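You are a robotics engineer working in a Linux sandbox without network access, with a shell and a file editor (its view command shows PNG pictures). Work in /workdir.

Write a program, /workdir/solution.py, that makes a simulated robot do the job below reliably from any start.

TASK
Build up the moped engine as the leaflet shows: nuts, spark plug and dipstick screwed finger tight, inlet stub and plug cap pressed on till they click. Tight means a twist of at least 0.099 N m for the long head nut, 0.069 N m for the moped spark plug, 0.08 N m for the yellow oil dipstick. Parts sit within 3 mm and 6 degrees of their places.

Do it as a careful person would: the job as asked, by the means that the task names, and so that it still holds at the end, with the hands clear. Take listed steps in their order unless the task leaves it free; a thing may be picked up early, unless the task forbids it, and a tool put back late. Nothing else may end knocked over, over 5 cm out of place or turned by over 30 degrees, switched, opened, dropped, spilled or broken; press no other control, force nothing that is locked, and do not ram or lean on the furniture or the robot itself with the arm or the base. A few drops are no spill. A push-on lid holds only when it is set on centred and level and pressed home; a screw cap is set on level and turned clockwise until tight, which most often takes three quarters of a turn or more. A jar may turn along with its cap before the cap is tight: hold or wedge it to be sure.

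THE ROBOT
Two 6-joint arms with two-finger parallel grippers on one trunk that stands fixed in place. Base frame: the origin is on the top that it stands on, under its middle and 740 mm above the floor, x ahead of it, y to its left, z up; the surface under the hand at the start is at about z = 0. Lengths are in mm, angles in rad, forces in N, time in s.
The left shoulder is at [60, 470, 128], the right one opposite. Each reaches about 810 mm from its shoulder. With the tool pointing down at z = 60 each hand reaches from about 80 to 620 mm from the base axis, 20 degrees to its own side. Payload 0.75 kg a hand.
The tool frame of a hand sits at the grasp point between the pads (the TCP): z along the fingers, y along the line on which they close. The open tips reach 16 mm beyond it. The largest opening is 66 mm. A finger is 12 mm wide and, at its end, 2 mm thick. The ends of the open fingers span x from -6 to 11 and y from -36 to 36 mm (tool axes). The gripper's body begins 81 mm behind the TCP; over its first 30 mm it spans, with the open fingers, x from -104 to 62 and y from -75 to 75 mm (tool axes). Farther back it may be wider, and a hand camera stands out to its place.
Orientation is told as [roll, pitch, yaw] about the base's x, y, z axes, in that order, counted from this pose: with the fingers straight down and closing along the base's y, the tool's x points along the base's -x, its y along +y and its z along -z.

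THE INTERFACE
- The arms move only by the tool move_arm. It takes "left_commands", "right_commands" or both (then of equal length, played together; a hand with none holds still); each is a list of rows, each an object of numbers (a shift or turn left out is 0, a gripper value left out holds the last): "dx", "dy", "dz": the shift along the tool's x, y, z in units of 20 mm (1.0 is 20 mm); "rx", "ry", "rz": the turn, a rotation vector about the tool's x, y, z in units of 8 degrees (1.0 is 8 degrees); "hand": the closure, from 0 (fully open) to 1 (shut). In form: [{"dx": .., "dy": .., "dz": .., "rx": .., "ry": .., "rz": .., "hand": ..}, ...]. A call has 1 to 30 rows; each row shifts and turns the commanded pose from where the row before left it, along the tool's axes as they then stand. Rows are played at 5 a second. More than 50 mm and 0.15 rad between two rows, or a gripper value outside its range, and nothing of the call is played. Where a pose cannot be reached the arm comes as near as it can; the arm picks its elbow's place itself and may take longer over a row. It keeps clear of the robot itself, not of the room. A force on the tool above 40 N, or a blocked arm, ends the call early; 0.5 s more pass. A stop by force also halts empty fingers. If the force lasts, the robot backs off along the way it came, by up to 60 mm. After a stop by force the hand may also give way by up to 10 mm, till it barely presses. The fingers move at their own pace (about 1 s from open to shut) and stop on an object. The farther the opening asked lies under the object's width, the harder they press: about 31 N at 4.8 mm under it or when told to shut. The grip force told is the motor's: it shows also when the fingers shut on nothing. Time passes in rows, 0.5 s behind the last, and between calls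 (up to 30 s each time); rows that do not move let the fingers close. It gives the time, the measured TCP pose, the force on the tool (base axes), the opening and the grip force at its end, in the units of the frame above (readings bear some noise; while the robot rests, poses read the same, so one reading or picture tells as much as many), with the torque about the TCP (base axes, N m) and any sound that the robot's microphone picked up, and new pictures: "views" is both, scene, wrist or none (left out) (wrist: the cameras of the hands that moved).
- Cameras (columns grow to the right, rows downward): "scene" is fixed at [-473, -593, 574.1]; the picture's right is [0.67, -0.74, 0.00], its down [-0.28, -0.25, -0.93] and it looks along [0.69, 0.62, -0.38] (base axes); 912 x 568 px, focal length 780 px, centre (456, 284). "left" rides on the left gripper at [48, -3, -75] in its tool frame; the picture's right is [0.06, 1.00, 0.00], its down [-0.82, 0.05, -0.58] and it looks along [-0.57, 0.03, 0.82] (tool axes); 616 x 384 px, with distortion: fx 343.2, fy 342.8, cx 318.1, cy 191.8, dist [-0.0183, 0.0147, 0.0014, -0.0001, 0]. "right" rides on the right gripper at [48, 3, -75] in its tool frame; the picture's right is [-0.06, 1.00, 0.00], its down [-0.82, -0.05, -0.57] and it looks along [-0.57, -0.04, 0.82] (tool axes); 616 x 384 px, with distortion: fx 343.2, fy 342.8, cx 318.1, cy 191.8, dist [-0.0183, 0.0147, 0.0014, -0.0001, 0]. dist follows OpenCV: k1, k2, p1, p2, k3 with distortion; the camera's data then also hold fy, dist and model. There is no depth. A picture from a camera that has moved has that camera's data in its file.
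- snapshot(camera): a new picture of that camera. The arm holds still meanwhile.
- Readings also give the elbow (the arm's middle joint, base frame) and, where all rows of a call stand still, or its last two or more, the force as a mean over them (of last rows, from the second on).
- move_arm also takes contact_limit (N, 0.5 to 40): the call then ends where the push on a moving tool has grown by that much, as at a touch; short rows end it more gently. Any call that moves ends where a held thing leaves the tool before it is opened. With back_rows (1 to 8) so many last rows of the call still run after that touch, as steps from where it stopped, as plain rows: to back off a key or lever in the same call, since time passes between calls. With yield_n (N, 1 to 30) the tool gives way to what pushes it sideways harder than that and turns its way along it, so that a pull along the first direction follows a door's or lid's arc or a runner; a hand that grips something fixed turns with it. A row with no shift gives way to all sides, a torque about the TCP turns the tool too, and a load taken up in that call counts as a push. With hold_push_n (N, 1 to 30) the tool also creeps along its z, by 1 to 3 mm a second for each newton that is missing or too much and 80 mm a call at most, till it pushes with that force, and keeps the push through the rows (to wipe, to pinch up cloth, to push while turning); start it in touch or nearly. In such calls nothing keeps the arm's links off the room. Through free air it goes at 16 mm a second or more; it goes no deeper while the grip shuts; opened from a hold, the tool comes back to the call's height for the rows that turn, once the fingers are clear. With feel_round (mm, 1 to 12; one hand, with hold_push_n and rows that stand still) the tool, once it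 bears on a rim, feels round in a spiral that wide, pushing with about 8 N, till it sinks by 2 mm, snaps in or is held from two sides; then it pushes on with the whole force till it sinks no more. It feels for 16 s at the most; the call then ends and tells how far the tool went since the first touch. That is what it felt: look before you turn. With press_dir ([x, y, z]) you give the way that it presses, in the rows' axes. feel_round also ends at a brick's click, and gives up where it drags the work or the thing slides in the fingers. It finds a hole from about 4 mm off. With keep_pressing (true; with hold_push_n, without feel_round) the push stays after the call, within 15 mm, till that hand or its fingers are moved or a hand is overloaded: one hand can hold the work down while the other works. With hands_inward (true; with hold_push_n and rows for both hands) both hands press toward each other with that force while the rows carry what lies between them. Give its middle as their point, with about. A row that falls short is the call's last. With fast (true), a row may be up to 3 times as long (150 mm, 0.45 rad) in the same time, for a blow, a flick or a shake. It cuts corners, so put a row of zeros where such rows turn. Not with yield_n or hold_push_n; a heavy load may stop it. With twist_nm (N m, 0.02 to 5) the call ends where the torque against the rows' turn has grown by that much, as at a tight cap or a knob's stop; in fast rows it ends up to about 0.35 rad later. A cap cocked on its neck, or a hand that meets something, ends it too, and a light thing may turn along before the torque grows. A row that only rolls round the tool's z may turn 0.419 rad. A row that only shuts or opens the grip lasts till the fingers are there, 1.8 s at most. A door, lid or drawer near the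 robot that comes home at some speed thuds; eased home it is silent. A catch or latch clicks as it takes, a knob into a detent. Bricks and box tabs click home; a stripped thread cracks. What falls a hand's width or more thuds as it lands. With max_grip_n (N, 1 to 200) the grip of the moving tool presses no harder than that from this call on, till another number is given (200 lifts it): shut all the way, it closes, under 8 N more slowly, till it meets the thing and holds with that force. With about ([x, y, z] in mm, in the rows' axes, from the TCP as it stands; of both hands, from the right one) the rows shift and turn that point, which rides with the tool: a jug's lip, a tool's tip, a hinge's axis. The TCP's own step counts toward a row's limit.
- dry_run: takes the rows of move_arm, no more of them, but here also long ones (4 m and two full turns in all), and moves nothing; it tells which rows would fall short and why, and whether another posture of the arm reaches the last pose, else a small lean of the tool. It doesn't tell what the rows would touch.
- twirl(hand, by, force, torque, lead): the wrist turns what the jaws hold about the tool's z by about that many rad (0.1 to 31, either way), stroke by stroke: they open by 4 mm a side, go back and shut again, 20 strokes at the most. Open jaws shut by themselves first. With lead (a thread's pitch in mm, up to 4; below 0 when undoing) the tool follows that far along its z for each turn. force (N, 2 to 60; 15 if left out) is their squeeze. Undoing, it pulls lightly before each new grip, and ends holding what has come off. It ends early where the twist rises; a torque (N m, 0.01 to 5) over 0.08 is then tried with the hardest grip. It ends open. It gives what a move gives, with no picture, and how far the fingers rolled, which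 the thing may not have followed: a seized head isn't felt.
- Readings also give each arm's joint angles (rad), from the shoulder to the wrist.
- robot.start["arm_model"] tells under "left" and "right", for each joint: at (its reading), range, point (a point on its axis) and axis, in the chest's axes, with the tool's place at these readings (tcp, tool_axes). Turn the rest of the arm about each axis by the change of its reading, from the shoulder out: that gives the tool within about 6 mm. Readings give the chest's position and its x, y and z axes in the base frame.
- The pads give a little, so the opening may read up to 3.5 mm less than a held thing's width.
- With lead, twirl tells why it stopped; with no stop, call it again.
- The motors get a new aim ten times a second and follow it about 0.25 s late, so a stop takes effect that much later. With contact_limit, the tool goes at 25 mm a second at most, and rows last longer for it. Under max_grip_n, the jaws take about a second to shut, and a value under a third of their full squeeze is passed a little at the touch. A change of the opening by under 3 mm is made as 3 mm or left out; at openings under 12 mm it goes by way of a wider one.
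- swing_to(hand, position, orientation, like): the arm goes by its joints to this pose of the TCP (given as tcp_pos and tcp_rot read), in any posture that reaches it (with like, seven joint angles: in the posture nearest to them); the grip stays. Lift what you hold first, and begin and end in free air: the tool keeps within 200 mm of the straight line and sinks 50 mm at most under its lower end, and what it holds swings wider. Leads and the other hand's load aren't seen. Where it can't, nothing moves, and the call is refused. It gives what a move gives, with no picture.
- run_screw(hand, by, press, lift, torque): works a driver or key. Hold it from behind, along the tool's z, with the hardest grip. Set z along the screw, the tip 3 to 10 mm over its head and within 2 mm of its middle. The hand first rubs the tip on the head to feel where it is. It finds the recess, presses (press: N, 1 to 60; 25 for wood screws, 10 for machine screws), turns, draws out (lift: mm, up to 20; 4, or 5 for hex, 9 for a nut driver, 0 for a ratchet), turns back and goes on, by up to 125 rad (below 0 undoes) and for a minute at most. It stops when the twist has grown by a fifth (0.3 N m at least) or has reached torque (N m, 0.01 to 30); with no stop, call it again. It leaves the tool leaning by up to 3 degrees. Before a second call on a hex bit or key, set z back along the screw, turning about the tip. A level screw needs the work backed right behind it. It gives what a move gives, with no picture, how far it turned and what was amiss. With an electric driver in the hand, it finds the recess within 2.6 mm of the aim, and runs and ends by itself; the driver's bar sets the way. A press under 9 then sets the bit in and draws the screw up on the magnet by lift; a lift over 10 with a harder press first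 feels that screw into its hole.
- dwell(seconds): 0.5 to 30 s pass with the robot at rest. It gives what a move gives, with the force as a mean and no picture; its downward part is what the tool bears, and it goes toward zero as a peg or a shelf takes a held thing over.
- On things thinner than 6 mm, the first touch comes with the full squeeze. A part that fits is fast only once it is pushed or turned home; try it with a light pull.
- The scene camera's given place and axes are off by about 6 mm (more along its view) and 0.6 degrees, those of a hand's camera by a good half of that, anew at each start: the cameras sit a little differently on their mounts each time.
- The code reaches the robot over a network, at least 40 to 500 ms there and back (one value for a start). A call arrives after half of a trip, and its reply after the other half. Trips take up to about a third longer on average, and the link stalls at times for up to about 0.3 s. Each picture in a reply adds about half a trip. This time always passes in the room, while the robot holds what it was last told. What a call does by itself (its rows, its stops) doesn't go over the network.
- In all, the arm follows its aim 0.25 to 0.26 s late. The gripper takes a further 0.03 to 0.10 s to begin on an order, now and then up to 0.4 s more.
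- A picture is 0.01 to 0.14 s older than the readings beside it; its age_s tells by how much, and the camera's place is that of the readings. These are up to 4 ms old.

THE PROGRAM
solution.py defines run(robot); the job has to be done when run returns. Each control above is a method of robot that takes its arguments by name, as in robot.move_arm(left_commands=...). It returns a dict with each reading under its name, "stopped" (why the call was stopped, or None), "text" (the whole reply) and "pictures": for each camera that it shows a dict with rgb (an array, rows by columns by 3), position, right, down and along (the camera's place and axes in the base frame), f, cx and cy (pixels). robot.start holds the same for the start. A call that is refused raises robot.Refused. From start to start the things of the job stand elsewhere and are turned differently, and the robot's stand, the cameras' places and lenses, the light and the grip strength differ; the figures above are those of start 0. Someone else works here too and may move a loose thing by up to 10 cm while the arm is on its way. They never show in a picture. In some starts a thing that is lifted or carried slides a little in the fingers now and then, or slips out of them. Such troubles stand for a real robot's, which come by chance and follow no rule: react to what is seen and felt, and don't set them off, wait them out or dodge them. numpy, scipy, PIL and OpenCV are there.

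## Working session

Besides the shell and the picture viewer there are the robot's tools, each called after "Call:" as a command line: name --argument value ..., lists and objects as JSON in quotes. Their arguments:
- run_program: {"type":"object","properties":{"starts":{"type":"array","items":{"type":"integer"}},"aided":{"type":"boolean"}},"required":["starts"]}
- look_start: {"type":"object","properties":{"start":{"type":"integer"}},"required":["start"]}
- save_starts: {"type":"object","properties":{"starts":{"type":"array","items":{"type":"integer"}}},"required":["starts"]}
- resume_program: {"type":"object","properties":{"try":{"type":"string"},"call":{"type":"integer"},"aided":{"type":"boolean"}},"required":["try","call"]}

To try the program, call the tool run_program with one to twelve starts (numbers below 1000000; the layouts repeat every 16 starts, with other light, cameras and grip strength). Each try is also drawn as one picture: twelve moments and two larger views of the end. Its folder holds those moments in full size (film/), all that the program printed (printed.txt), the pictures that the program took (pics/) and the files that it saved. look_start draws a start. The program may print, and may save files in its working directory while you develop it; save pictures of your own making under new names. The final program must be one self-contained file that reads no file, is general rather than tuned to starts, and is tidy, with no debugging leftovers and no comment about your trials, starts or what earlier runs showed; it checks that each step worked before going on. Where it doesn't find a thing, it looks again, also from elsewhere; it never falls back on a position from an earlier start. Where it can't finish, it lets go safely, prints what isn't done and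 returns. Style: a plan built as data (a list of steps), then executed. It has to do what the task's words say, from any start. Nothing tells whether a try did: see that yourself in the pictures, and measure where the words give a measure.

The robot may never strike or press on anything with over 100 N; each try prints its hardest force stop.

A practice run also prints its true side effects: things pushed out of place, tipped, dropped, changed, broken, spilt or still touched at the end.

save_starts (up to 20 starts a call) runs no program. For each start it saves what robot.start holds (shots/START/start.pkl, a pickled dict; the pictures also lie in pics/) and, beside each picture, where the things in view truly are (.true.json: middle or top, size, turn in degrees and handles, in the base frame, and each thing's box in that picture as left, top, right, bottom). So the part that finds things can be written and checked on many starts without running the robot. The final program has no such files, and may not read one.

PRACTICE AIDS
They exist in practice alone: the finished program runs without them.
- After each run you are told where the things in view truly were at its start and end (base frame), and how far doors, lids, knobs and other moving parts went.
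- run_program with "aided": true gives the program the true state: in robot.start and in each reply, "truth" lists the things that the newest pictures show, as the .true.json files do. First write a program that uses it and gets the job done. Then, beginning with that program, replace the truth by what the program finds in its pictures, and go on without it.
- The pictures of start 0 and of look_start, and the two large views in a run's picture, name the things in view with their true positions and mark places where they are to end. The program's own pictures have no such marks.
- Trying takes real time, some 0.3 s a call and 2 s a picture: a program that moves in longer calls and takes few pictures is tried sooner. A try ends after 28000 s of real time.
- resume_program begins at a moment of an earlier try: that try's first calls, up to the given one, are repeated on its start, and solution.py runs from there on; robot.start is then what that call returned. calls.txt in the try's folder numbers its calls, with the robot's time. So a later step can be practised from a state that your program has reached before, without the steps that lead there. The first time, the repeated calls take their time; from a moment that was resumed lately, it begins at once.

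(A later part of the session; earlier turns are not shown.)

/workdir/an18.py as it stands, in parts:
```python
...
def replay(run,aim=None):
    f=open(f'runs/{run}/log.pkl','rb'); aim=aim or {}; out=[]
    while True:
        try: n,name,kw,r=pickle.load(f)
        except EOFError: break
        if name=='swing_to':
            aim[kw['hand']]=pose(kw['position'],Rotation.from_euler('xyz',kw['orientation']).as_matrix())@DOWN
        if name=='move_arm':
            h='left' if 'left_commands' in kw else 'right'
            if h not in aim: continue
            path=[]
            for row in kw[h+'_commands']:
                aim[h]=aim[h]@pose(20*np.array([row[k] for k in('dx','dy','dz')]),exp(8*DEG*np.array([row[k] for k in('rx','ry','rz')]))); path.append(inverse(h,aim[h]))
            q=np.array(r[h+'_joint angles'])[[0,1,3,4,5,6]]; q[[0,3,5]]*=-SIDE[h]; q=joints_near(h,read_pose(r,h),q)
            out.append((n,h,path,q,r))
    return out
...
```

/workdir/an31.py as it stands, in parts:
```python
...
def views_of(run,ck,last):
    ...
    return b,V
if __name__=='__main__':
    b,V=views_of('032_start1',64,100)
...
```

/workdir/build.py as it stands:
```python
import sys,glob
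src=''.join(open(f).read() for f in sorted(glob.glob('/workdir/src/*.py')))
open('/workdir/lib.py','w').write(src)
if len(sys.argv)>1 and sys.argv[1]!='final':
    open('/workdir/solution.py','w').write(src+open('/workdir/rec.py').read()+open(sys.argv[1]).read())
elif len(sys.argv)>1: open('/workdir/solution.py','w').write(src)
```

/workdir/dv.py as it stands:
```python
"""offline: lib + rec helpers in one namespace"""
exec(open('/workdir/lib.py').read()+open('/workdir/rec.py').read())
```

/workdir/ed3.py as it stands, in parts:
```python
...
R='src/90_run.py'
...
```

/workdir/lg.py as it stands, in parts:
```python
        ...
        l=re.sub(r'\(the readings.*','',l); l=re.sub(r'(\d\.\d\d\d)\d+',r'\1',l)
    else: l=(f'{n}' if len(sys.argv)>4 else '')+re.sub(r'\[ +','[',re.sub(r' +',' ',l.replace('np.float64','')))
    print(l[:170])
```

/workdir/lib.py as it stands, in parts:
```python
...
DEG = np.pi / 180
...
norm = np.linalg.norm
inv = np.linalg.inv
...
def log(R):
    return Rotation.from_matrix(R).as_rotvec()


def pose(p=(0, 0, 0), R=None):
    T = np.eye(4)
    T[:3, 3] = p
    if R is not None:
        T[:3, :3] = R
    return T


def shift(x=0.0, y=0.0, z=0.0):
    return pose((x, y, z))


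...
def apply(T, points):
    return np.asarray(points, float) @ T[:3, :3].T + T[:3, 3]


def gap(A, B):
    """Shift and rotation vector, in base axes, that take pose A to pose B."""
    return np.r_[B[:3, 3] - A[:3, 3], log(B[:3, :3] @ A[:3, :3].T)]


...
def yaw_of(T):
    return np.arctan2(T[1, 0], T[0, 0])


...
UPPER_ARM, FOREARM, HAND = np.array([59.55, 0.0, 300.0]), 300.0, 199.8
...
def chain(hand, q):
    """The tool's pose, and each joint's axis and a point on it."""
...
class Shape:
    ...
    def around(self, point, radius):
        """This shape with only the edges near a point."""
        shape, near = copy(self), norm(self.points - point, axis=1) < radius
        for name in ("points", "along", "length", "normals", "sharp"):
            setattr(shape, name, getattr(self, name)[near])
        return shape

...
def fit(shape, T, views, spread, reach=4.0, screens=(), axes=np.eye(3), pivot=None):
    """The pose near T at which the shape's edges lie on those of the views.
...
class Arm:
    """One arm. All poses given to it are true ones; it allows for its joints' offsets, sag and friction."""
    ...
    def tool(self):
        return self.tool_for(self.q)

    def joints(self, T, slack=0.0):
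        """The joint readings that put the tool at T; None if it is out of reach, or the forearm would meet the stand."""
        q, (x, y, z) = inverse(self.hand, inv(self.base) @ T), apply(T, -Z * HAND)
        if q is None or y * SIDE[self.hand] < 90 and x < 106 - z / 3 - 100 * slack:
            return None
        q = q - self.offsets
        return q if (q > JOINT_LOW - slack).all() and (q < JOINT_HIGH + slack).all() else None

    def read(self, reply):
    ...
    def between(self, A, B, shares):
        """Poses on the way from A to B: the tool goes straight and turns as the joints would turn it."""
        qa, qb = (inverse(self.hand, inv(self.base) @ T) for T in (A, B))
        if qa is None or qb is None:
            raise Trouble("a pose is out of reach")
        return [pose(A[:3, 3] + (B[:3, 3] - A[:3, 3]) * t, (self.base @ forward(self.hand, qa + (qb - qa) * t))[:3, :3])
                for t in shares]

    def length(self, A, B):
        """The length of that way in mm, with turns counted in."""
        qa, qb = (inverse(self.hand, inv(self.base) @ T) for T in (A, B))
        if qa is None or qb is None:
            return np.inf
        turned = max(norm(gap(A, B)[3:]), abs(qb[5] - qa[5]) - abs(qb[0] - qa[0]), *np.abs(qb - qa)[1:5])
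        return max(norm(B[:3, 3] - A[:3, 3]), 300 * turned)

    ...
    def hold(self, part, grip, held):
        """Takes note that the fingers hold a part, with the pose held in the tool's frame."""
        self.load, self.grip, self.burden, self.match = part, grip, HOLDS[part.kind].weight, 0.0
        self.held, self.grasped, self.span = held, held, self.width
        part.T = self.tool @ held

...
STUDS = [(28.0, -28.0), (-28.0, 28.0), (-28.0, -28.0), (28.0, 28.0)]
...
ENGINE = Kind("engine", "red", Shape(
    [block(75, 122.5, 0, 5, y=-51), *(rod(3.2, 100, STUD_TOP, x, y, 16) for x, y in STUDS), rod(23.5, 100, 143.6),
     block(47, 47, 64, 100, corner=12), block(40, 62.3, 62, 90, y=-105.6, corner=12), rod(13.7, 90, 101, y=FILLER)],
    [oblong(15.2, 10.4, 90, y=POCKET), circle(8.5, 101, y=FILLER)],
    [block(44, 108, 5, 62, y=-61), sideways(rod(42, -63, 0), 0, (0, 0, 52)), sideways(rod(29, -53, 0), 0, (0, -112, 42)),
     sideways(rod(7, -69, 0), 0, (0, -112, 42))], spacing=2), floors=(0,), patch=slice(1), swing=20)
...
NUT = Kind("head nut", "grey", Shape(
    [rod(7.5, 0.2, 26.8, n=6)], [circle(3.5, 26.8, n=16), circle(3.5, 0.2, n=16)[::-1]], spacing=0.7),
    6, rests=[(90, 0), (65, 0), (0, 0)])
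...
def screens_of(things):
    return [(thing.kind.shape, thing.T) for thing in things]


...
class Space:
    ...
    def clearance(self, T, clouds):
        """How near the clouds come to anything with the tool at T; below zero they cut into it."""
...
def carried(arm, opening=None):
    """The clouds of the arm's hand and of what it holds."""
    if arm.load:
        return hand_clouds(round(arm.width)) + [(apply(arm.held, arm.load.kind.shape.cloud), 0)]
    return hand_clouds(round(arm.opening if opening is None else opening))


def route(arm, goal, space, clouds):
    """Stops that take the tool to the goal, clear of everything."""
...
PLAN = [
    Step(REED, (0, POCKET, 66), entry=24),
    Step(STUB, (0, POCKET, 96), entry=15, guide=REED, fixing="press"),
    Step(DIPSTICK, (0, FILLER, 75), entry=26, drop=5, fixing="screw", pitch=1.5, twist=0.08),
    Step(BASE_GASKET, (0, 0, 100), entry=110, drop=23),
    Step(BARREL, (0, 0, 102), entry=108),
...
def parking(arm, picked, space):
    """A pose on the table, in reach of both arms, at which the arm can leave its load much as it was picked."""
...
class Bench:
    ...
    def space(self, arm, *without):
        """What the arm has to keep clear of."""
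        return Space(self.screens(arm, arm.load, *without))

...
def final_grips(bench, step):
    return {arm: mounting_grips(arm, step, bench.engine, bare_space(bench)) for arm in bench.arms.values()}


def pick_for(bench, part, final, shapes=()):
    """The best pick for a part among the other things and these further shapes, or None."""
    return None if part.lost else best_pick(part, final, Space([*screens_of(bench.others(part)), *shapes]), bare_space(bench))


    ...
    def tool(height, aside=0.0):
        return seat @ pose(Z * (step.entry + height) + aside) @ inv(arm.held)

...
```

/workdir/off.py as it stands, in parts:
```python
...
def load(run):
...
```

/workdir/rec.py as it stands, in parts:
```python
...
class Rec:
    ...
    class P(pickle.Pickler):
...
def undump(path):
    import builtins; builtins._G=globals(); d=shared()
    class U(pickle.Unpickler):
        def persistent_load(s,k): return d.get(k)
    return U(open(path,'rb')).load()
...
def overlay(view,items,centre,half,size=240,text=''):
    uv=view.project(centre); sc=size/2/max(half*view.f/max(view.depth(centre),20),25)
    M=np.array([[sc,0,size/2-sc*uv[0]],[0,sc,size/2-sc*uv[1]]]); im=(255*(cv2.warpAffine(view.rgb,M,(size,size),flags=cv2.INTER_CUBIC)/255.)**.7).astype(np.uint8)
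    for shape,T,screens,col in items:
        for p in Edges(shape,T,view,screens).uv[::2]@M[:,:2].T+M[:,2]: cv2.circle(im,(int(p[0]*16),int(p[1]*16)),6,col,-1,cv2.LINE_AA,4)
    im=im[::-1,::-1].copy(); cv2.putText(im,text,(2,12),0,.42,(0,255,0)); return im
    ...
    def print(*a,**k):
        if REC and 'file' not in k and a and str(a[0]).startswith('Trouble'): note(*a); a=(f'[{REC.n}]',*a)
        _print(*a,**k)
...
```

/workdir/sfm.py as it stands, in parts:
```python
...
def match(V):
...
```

```bash
cd /workdir && python3 build.py >/dev/null && cat > an41.py <<'E'
from dv import *
def replies(run):
    f=open(f'runs/{run}/log.pkl','rb'); out={}
    while True:
        try: n,name,kw,r=pickle.load(f)
        except EOFError: return out
        out[n]=r
if __name__=='__main__':
    b=undump('runs/035_start8/ck/142.pkl'); R=replies('035_start8'); a=b.arms['left']
    for n in (146,148,151,152,153,154,155,156,165,166,167):
        a.read(R[n]); _,_,P=chain('left',a.q+a.offsets); P=apply(a.base,P); e,w=P[2],P[4]
        pts=e+(w-e)*np.linspace(0,1,61)[:,None]
        tops=apply(b.engine.T,np.array([(x,y,210) for x,y in STUDS]))
        d=norm(pts[:,None]-tops[None],axis=2); k=np.unravel_index(d.argmin(),d.shape)
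        print(n,'elbow',e.round(),'wrist',w.round(),'min',d.min().round(1),'at',k[0]*5,'stud-axis',(tops[k[1]]-pts[k[0]]).round(), 'leant' in R[n]['text'],R[n]['left_elbow'])
E
python3 an41.py; grep -l "leant on" runs/03[2-5]*/log.txt; grep -h "leant on" runs/03[2-5]*/log.txt | sed 's/.* the \(left\|right\)/\1/' | sort | uniq -c
```

```text
146 elbow [202. 249. 282.] wrist [363.  -5. 286.] min 73.7 at 130 stud-axis [ -5.  -5. -73.] False [196.0, 243.0, 281.3]
148 elbow [192. 234. 267.] wrist [337. -28. 286.] min 66.9 at 120 stud-axis [ 16.   5. -65.] False [186.0, 228.1, 266.1]
151 elbow [197. 267. 309.] wrist [364.  17. 315.] min 102.7 at 225 stud-axis [   1.   -1. -103.] False [191.8, 261.2, 308.1]
152 elbow [211. 246. 269.] wrist [378.  -3. 248.] min 43.9 at 205 stud-axis [ -2.   2. -44.] False [204.8, 239.8, 267.8]
153 elbow [212. 246. 267.] wrist [378.  -2. 235.] min 34.4 at 205 stud-axis [ -2.   2. -34.] False [206.1, 239.0, 266.0]
154 elbow [212. 245. 267.] wrist [376.  -2. 228.] min 29.3 at 205 stud-axis [ -1.   2. -29.] False [206.1, 239.0, 266.0]
155 elbow [213. 241. 258.] wrist [378.  -8. 223.] min 24.0 at 200 stud-axis [  0.   3. -24.] True [207.1, 234.9, 257.0]
156 elbow [211. 249. 273.] wrist [377.   1. 242.] min 40.8 at 210 stud-axis [ -4.   3. -40.] True [205.0, 242.8, 272.9]
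165 elbow [211. 245. 268.] wrist [376.  -4. 241.] min 38.5 at 205 stud-axis [ -1.   3. -38.] False [204.8, 238.9, 266.9]
166 elbow [212. 246. 267.] wrist [377.  -2. 227.] min 29.3 at 205 stud-axis [ -1.   2. -29.] False [204.8, 238.9, 266.9]
167 elbow [212. 243. 262.] wrist [376.  -5. 221.] min 23.9 at 205 stud-axis [ -1.   5. -23.] True [206.0, 237.1, 261.0]
runs/033_start7/log.txt
runs/035_start8/log.txt
      1 left forearm leant on something, up to 18 N head pan, tilt: [0.059, 1.103] stops so far: 1 stopped in row 3 (left hand): the arm was blocked (forearm on something outside); the commanded pose is now the measured one
      1 left forearm leant on something, up to 5 N head pan, tilt: [0.059, 1.103]
      1 left forearm leant on something, up to 6 N head pan, tilt: [0.059, 1.103]
      1 right wrist leant on something, up to 44 N hardest press of base, trunk or arm so far: 44 N stops so far: 2, the hardest at 50 N stopped in row 13 (right hand): the arm was blocked (hand on something outside); the commanded pose is now the measured one
```

```bash
cd /workdir && cat > an42.py <<'E'
from an41 import *
Arm.can_pass=lambda s,stops: True
b=undump('runs/035_start14/ck/30.pkl'); R=replies('035_start14'); a=b.arms['left']
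part=min((t for t in b.things if t.kind is NUT),key=lambda t:norm(t.middle-(358,126,14)))
step=PLAN[11]; final=final_grips(b,step); p=pick_for(b,part,final); _,arm,grip,op,part.T=p
for x in b.arms.values(): x.read(R[42])
part.picked=part.T; a.hold(part,grip,inv(a.tool)@part.T)
for x in b.arms.values(): x.read(R[43])
sp=b.space(a); print('start room',sp.clearance(a.tool,carried(a)),a.q, a.joints(a.tool))
spot=parking(a,part.picked,sp); goal=shift(z=12)@spot@inv(a.held); print('goal',goal[:3,3],a.joints(goal),sp.clearance(goal,carried(a)),apply(goal,-Z*HAND))
for name,g in (('home',a.home),('goal',goal)):
    try: print(name,len(route(a,g,sp,carried(a))))
    except Trouble as e: print(name,e)
for d in ((0,0,30),(0,0,60),(20,0,30),(20,0,60),(0,0,120)):
    T=shift(*d)@a.tool; print(d,a.joints(T) is not None,sp.clearance(T,carried(a)))
a.q=a.joints(a.home)
try: print('home->goal',len(route(a,goal,sp,carried(a))))
except Trouble as e: print(e)
E
OMP_NUM_THREADS=1 python3 an42.py
```

```text
start room 12.094179040968129 [-0.8   0.8   0.95 -0.08  1.8   2.92] [-0.8   0.8   0.95 -0.08  1.8   2.92]
goal [110.4  -86.98  29.63] [-1.36  0.62  1.42 -0.42  0.84  1.04] 11.060493860760158 [158.38 -10.68 207.95]
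home the left hand finds no clear way
goal the left hand finds no clear way
(0, 0, 30) True 12.081482611672698
(0, 0, 60) True 16.068786182377266
(20, 0, 30) True 25.0
(20, 0, 60) True 25.0
(0, 0, 120) False 25.0
home->goal 2
```

```bash
cd /workdir && cat >> an42.py <<'E'
for x in b.arms.values(): x.read(R[43])
def trace(A,B):
    n=int(a.length(A,B)/12)+2
    print([ (round(sp.clearance(T,carried(a)),1), a.joints(T,0.05) is not None) for T in a.between(A,B,np.arange(1,n+1)/n)][:14])
S=a.tool; U=S@shift(z=-50); print(a.joints(U)); trace(S,U); trace(U,a.home); trace(S,a.home)
U=shift(20,0,60)@S; trace(S,U); trace(U,a.home)
E
OMP_NUM_THREADS=1 python3 an42.py | tail -7 | sed 's/np.float64//g'
```

```text
home->goal 2
[-0.79  0.9   0.62 -0.08  2.04  2.91]
[((13.7), True), ((15.3), True), ((17.0), True), ((18.6), True), ((20.2), True), ((21.9), True), ((23.5), True), (25.0, True), (25.0, True), (25.0, True)]
[(25.0, True), ((21.4), True), ((20.4), True), ((21.3), True), ((21.9), True), ((21.6), True), ((20.1), True), ((18.3), True), ((14.8), True), ((12.0), True), ((10.1), True), ((11.1), True), ((13.6), True), ((16.0), True)]
[((7.5), True), ((3.9), True), ((3.1), True), ((4.6), True), ((4.3), True), ((2.9), True), ((1.5), True), ((1.3), True), ((-1.7), True), ((-4.4), True), ((-7.0), True), ((-9.3), True), ((-10.8), True), ((-12.1), True)]
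[((14.1), True), ((16.0), True), ((17.7), True), ((19.5), True), ((21.2), True), ((22.9), True), ((24.6), True), (25.0, True), (25.0, True), (25.0, True)]
[(25.0, True), (25.0, True), (25.0, True), (25.0, True), (25.0, True), ((24.6), True), ((21.0), True), ((18.7), True), ((16.7), True), ((17.8), True), ((20.0), True), ((22.3), True), ((21.5), True), ((19.1), True)]
```

```bash
cd /workdir && cat > an43.py <<'E'
import glob,re,collections,sys
S=collections.defaultdict(list)
for p in sorted(glob.glob('runs/03[2-9]_*/log.txt')+glob.glob('runs/0[4-9]*_*/log.txt')):
    if len(sys.argv)>1 and p.split('/')[1][:3]<sys.argv[1]: continue
    kind=None; on=False
    for l in open(p):
        if 'checkpoint' in l and 'brought' in l: kind=l.split('brought ')[1].strip(); on=False
        if 'fit line_up' in l: on=True; n=0; act=None
        m=re.match(r'\d+ \S+ move_arm (\w+) (\d+) \{(.*?)\}',l)
        if on and m and "'wrist'" in m[3]:
            if act is None: act=m[1]; hover=True; n=0
            elif m[1]==act: n+=1
        if on and ('# entered' in l or 'enter TROUBLE' in l):
            S[kind].append(str(n)+('' if 'entered' in l else 'x' if 'go in' in l else 'a')); on=False
for k,v in S.items(): print(k,' '.join(v))
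E
python3 an43.py
```

```text
reed block 1 1 1 1 1 1 1 1 1 1 1 1 1 1 1 1 1 1 1 1 1 1
inlet stub 1 1 2 1 1 1 1 1 1 1 3 2 1 2 1 1 1 2 1 1 1 2
dipstick 1 1 1 1 1 1 1 2 1 1 1 1 1 1 1 1 1 1 1 1 1
green base gasket 1 1 1 1 1 1 1 1 1 1x 1x 1x 2x 1
barrel 1 1 1 1 1 1 1 1 1
copper head gasket 1 1 1 1 1 1 1 1 1
cylinder head 1 1 1 1 1 1 1 1
washer 1 1 0a 1 0a 0a 0a 1 0a 0a 0a 0a 1 2 1 0a 0a 0a 1 0a 1a 1a 1 0a 0a 1a 0a 0a 1a 1 1 0a 0a 0a 1 0a 0a 0a 1 0a 0a 0a 1 1 1 1 0a 1 1 2 1 2 1 2 1 0a 0a 0a 0a 0a 1 1 2 1 1 0a 1
head nut 1 3 0a 1 1 1 1 1 1 1 1 1 1 1 1 1 1 2 2 3 1 3x 0a 0a 0a 0a 0a 1 1 1 1 1 1 1
spark plug 1 2 1 1 1 1
plug cap 1 2 1 1 1 1
```

```bash
cd /workdir && cat > an44.py <<'E'
from an31 import *
import re
def study(run,name):
    cks=[int(l.split()[0]) for l in open(f'runs/{run}/ck/list.txt') if 'brought '+name in l]
    if not cks: return
    ck=cks[0]; L=open(f'runs/{run}/log.txt').read().split('\n')
    i=next(k for k,l in enumerate(L) if f'checkpoint {ck} brought' in l); j=next(k for k in range(i,len(L)) if 'fit line_up' in L[k])
    num=lambda rng:[int(L[k].split()[0]) for k in rng if "move_arm left" in L[k] and "'wrist'" in L[k]]
    line=num(range(i,j)); e=next(k for k in range(j,len(L)) if '# entered' in L[k] or 'enter TROUBLE' in L[k]); later=num(range(j,e))
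    b0=undump(f'runs/{run}/ck/{ck}.pkl'); a0=b0.arms['left']; held=a0.held; part=a0.load
    b,V=views_of(run,ck,later[1]); a=b.arms['left']
    step=next(s for s in PLAN if s.kind.name==name); eng=b.engine
    mouth=np.array([0,0,210.]); shape=ENGINE.shape.around(mouth,75)
    oth=[t for t in b.things if t is not eng and t.kind.name!=name and not t.lost]
    def mine(v): return [(part.kind.shape,v.tool@held)]
    for n in line+later[:2]:
        V[n].load=(part.kind.shape,held) if hasattr(V[n],'load') else None
    return b,V,line,later,held,part,shape,mouth,oth,L[e]
if __name__=='__main__':
    print(open('src/20_view.py').read())
E
OMP_NUM_THREADS=1 python3 an44.py
```

```text
# ---------------------------------------------------------------- pictures

@lru_cache(maxsize=64)
def fingers(width):
    """Both fingers' blades and knuckles in the tool frame."""
    blade = [(-2, 0, 16.3), (8.8, 0, 16.3), (-2, 1.5, 16.3), (8.8, 1.5, 16.3),
             (-19, 3.5, -40), (21, 3.5, -40), (-19, 23, -40), (21, 23, -40)]
    knuckle = [(x, y, z) for z, xs, ys in ((-39, (-19, 21), (3.5, 23)), (-48, (-25, 28), (4, 25.5)), (-58, (-27, 30), (4, 27)),
                                           (-76, (-19, 20), (5, 28))) for x in xs for y in ys]
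    return [(np.array(part) + (0, width / 2, 0)) * (1, s, 1) for s in (1, -1) for part in (blade, knuckle)]


@lru_cache(maxsize=64)
def finger_shape(width):
    return Shape([], bulk=fingers(width))


@lru_cache(maxsize=8)
def slopes(view):
    """The picture's Lab gradient: three channels along the rows, three down the columns."""
    lab = cv2.cvtColor(view.rgb.astype(np.float32) / 255, cv2.COLOR_RGB2Lab)
    smooth = cv2.GaussianBlur(lab, (0, 0), 0.6) * np.float32([1, 1.5, 1.5])
    return [cv2.Scharr(smooth, cv2.CV_32F, *d, scale=1 / 32) for d in ((1, 0), (0, 1))]


def sample(image, uv):
    flat = np.asarray(uv, np.float32).reshape(-1, 1, 2)
    pieces = [cv2.remap(image, flat[i:i + 30000], None, cv2.INTER_LINEAR) for i in range(0, len(flat), 30000)]
    return np.concatenate(pieces or [np.zeros(0)]).reshape(uv.shape[:-1] + image.shape[2:])


class View:
    """A picture of a hand's camera, freed of distortion, with the arm's state when it was taken."""

    def __init__(self, arm, picture):
        self.arm, self.q, self.width = arm, arm.q.copy(), round(arm.width * 2) / 2
        self.K = np.array([[picture["f"], 0, picture["cx"]], [0, picture["fy"], picture["cy"]], [0, 0, 1]])
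        self.f = picture["f"]
        self.rgb = cv2.undistort(picture["rgb"], self.K, np.asarray(picture["dist"], float))
        self.size = np.array(self.rgb.shape[1::-1])
        self.place()

    def place(self):
        """Works out where the camera was, and which pixels the fingers leave free."""
        self.tool = self.arm.tool_for(self.q)
        self.T = self.tool @ self.arm.mount
        self.eye = self.T[:3, 3]
        self.load = [(self.arm.load.kind.shape, self.tool @ self.arm.held, 1.5)] if self.arm.load else []
        free = np.zeros(self.rgb.shape[:2], np.uint8)
        free[3:-3, 3:-3] = 1
        for part in fingers(self.width):
            outline = cv2.convexHull(self.project(apply(self.tool, part)).round().astype(np.int32))
            cv2.fillConvexPoly(free, outline, 0)
        self.free = cv2.erode(free, np.ones((7, 7), np.uint8))

    def in_hand(self):
        """This view in the tool's frame, for looking at the load."""
        view = copy(self)
        view.tool, view.T, view.eye, view.load = np.eye(4), self.arm.mount, self.arm.mount[:3, 3], []
        return view

    def project(self, points):
        p = (np.asarray(points, float) - self.eye) @ self.T[:3, :3] @ self.K.T
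        return p[..., :2] / np.maximum(p[..., 2:], 5.0)

    def depth(self, points):
        return (np.asarray(points, float) - self.eye) @ self.T[:3, 2]

    def rays(self, uv):
        uv = np.asarray(uv, float)
        return unit(np.concatenate([uv, np.ones_like(uv[..., :1])], -1) @ inv(self.K).T @ self.T[:3, :3].T)

    def on_level(self, uv, z):
        d = self.rays(uv)
        return self.eye + d * (z - self.eye[2]) / np.minimum(d[..., 2:], -1e-3)

    def shows(self, points, screens=()):
        """Which points are in the picture and hidden neither by the fingers or their load nor by screens.

        A screen is a shape with its pose, and maybe a margin round it.
        """
        uv = self.project(points)
        shown = (uv > 4).all(1) & (uv < self.size - 5).all(1) & (self.depth(points) > 20)
        if not shown.any():
            return shown
        middle = points[shown].mean(0)
        size, sight = norm(points[shown] - middle, axis=1).max(), unit(middle - self.eye)
        for shape, T, margin in [(finger_shape(self.width), self.tool, 0.8), *self.load, *((*s, -0.25)[:3] for s in screens)]:
            offset = apply(T, shape.middle) - self.eye
            if offset @ offset - (offset @ sight) ** 2 < (size + shape.radius) ** 2:
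                back = inv(T)
                shown[shown] = ~shape.hides(apply(back, points[shown]), apply(back, self.eye), margin)
        return shown

    def contrast(self, uv, across):
        """How sharply the colour changes at these pixels in these directions."""
        gx, gy = slopes(self)
        return norm(sample(gx, uv) * across[..., :1] + sample(gy, uv) * across[..., 1:], axis=-1)


# ------------------------------------------------------- fitting to pictures

class Edges:
    """The edge points of a shape at pose T that one view should show."""

    def __init__(self, shape, T, view, screens=()):
        i = shape.outline(apply(inv(T), view.eye))
        i = i[view.shows(apply(T, shape.points[i]), screens)]
        self.view, self.local, self.along, self.length = view, shape.points[i], shape.along[i], shape.length[i]
        self.move(T)

    def move(self, T):
        view = self.view
        self.points = apply(T, self.local)
        self.uv = view.project(self.points)
        run = (view.project(self.points + 0.1 * self.along @ T[:3, :3].T) - self.uv) * 10
        self.pixels = np.minimum(norm(run, axis=1) * self.length, 4.0)
        self.across = unit(run)[:, ::-1] * (1, -1)

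    def profile(self, offsets):
        """Contrast at these distances across each point."""
        uv = self.uv[:, None] + self.across[:, None] * offsets[:, None]
        return self.view.contrast(uv, self.across[:, None])

    def search(self, reach):
        """How far across each point the likeliest true edge lies, and how much to trust that."""
        offsets = np.linspace(-1, 1, 21) * (2 * reach + 1)
        g = self.profile(offsets)
        peak = (g[:, 1:-1] >= g[:, :-2]) & (g[:, 1:-1] > g[:, 2:])
        merit = peak * g[:, 1:-1] ** 2 / (g[:, 1:-1] ** 2 + 2.5) * np.exp(-0.5 * (offsets[1:-1] / (reach + 0.5)) ** 2)
        k, rows = merit.argmax(1) + 1, np.arange(len(g))
        before, top, after = g[rows, k - 1], g[rows, k], g[rows, k + 1]
        fine = np.clip(0.5 * (after - before) / np.maximum(2 * top - before - after, 1e-6), -0.5, 0.5)
        return offsets[k] + fine * (offsets[1] - offsets[0]), merit.any(1) * top ** 2 / (top ** 2 + 2.5)

    def jacobian(self, T):
        """Pixels across each point for each unit of nudge to T."""
        view, z = self.view, self.view.depth(self.points)[:, None]
        tilt = ((self.uv - view.K[:2, 2]) * self.across).sum(1, keepdims=True)
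        g = np.c_[self.across * np.diag(view.K)[:2], -tilt] / z @ view.T[:3, :3].T
        return np.c_[g, np.cross(self.points - T[:3, 3], g)]


def fit(shape, T, views, spread, reach=4.0, screens=(), axes=np.eye(3), pivot=None):
    """The pose near T at which the shape's edges lie on those of the views.

    spread tells how far the pose may differ from T, along and about axes through the shape's point pivot.
    Also gives the share of the edges that was found, and their length in pixels.
    """
    pivot = pose(shape.middle if pivot is None else pivot)
    start, turn_both = T @ pivot, np.kron(np.eye(2), axes)
    prior = turn_both @ np.diag(np.asarray(spread, float) ** -2) @ turn_both.T
    while True:
        seen = [e for e in (Edges(shape, T, view, screens) for view in views) if len(e.uv)]
        for _ in range(3):
            H, b = prior.copy(), -prior @ gap(start, T @ pivot)
            for e in seen:
                d, trust = e.search(reach)
                J = e.jacobian(T @ pivot)
                w = e.pixels * trust / (1 + (d / reach) ** 2) ** 2 / (8 * reach ** 2)
                H += J.T @ (J * w[:, None])
                b += J.T @ (d * w)
            T = nudge(T @ pivot, np.linalg.solve(H, b)) @ inv(pivot)
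            for e in seen:
                e.move(T)
        if reach <= 0.8:
            break
        reach = max(0.8, reach / 1.7)
    found = total = 0.0
    for e in seen:
        d, trust = e.search(1.0)
        found += (e.pixels * trust * np.exp(-0.5 * (d / 0.9) ** 2)).sum()
        total += e.pixels.sum()
    return T, found / (total + 30), total
```

```bash
cd /workdir && cat > an44.py <<'E'
from an31 import *
import re
def study(run,name,ims):
    cks=[int(l.split()[0]) for l in open(f'runs/{run}/ck/list.txt') if 'brought '+name in l]
    if not cks: return
    ck=cks[0]; L=open(f'runs/{run}/log.txt').read().split('\n')
    i=next(k for k,l in enumerate(L) if f'checkpoint {ck} brought' in l); j=next(k for k in range(i,len(L)) if 'fit line_up' in L[k])
    num=lambda rng:[int(L[k].split()[0]) for k in rng if "move_arm left" in L[k] and "'wrist'" in L[k]]
    line=num(range(i,j)); e=next(k for k in range(j,len(L)) if '# entered' in L[k] or 'enter TROUBLE' in L[k]); later=num(range(j,e))
    b0=undump(f'runs/{run}/ck/{ck}.pkl'); a0=b0.arms['left']; held=a0.held; part=a0.load
    b,V=views_of(run,ck,later[1]); eng=b.engine
    mouth=np.array([0,0,210.]); shape=ENGINE.shape.around(mouth,75)
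    scr=screens_of([t for t in b.things if t is not eng and t.kind.name!=name and not t.lost])
    for n in line+later[:2]: V[n].load=[(part.kind.shape,V[n].tool@held,1.5)]
    T=fit(shape,eng.T,[V[n] for n in line],(1.5,1.5,1,.004,.004,.015),6.,scr,pivot=mouth)[0]
    out=''
    for n in later[:2]:
        U,q,px=fit(shape,T,[V[n]],(1.2,1.2,.1,.001,.001,.012),4.,scr,pivot=mouth)
        d=gap(T@pose(mouth),U@pose(mouth)); G=V[n].tool@held
        r=inv(T)@G; yaw=(yaw_of(r)/DEG+45)%90-45
        out+=f' | own fit {d[:2].round(1)} {d[5]/DEG:.1f} q{q:.2f} n{px:.0f} gasket {(r[:3,3]-mouth).round(1)} {yaw:.1f}'
    print(run,out,L[e][:30],re.findall(r'off plan.*',[l for l in L[j:e] if 'held moved' in l][-1])[0],flush=True)
    v=V[later[0]]; U=fit(shape,T,[v],(1.2,1.2,.1,.001,.001,.012),4.,scr,pivot=mouth)[0]
    ims.append(overlay(v,[(shape,U,scr,(255,0,255))],apply(T,mouth),48,size=480,text=run))
ims=[]
for run in sorted(r for r in os.listdir('runs') if r[:3] in('032','033','035')): study(run,'green base gasket',ims)
cv2.imwrite('/tmp/m.png',np.vstack([np.hstack(ims[-6:-3]),np.hstack(ims[-3:])])[:,:,::-1])
E
OMP_NUM_THREADS=1 python3 an44.py
```

```text
033_start0  | own fit [-0.1 -0.8] 0.1 q0.50 n69 gasket [-0.4  1.4 10.1] 0.1 | own fit [-0.3 -0.7] -0.4 q0.41 n341 gasket [ 0.4 -1.  -7.5] -0.0   # entered [ 1.   0.4 -7.4] off plan [-0.6 -0.2  0.1] [ 0.  -0.1  0.1] q0.54
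033_start1  | own fit [ 0.4 -0.2] 0.0 q0.43 n25 gasket [-1.9  0.1  7. ] -0.2 | own fit [ 0.4 -0.1] 0.1 q0.49 n360 gasket [  0.5  -0.7 -11.2] -0.1   # entered [  0.5   0.6 -10.8 off plan [ 1.8  0.2 -0.7] [-0.1  0.2 -0.2] q0.54
033_start2  | own fit [0.1 0.2] 0.0 q0.60 n201 gasket [-0.1  1.3  9.2] 0.1 | own fit [-0.3 -0.1] -0.1 q0.45 n445 gasket [ 0.3  1.1 -9.6] 0.1   # entered [-0.7  0.4 -9.3] off plan [-1.   0.7 -2.5] [-0.2 -0.7  0.2] q0.55
033_start3  | own fit [-0. -0.] -0.0 q0.20 n8 gasket [-0.9  0.3  8.4] 0.1 | own fit [0.1 0.2] 0.1 q0.49 n282 gasket [ 0.7 -0.6 -8.6] 0.1   # entered [  0.4   0.1 -11.2 off plan [ 1.1 -0.4 -0.5] [-0.3  1.1  0.8] q0.34
033_start4  | own fit [-0.3 -0.5] -0.1 q0.49 n109 gasket [1.8 0.2 8.8] -0.2 | own fit [-0.5 -0.2] 0.2 q0.40 n367 gasket [ 0.  -0.6 -9.6] -0.1   # entered [ 0.5  0.1 -9.6] off plan [-0.7 -0.9 -1.7] [ 0.1  2.3 -0.2] q0.52
033_start5  | own fit [-0.3  0.2] -0.2 q0.57 n82 gasket [ 1.2 -1.2  4.8] -0.1 | own fit [ 0.3 -0.1] -0.1 q0.45 n373 gasket [ 1.1 -0.3 -8.9] -0.1   # entered [ 0.6  0.1 -9. ] off plan [-0.6 -0.2 -0.9] [0.  0.8 0.4] q0.28
033_start6  | own fit [ 0.  -0.1] 0.0 q0.53 n101 gasket [ 1.2 -1.1  7.2] 0.0 | own fit [ 0.2 -0.4] -0.2 q0.50 n335 gasket [ 0.9 -0.7 -8.3] 0.2   # entered [-1.2  0.3 -6.5] off plan [-0.9 -1.  -4.7] [ -0.  -18.3  -0.1] q0.32
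033_start7  | own fit [ 0.4 -0. ] 0.0 q0.61 n127 gasket [-0.6  0.7  7.9] -0.0 | own fit [0.  0.1] 0.4 q0.47 n393 gasket [-0.5 -0.3 -7.7] -0.4   # entered [ 0.2 -0.4 -7.4] off plan [-0.2  0.5 -1.7] [ 0.  -0.3 -0.1] q0.55
035_start11  | own fit [-0.1 -0.2] -0.0 q0.41 n24 gasket [1.4 0.1 6.8] 0.0 | own fit [ 0.3 -0.4] -0.1 q0.53 n328 gasket [ 0.5 -0.1 -9.4] -0.2   # entered [ 0.1  0.5 -9.7] off plan [ 1.7 -0.1 -0.2] [ 0.2 -1.6  0.4] q0.45
035_start13  | own fit [-0.6 -0.3] -0.1 q0.44 n25 gasket [ 1.4 -1.   2.1] 0.2 | own fit [ 0.  -0.2] -0.0 q0.43 n269 gasket [ 0.9  0.  -4.2] 0.1   # enter TROUBLE the green ba off plan [ 0.7 -1.  -5.9] [ 0.9  1.  -0.5] q0.58
035_start14  | own fit [-0.6  0.5] -0.2 q0.55 n64 gasket [-2.  -0.6  8.9] -0.2 | own fit [-0.1 -0.2] 0.1 q0.41 n355 gasket [-0.4 -0.2 -8.7] 0.3   # enter TROUBLE the green ba off plan [ 0.1  0.2 -0.8] [ 0.  14.   0.4] q0.50
035_start15  | own fit [ 0.4 -0.5] 0.0 q0.50 n84 gasket [-0.9 -0.4  7.9] 0.3 | own fit [-0.  -0.7] -0.3 q0.51 n344 gasket [-0.7 -0.7 -7.9] 0.1   # enter TROUBLE the green ba off plan [-0.3  0.5 -2.5] [  0.3 -10.4  -0.3] q0.58
035_start8  | own fit [ 0.1 -0.2] 0.0 q0.55 n130 gasket [-0.  -0.4  7.5] -0.2 | own fit [-0.3 -0.1] 0.1 q0.58 n110 gasket [ 1.2  0.2 -1.5] -2.8   # enter TROUBLE the green ba off plan [ 4.4 -0.   5.6] [ -0.5 -16.5   1.1] q0.18
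```

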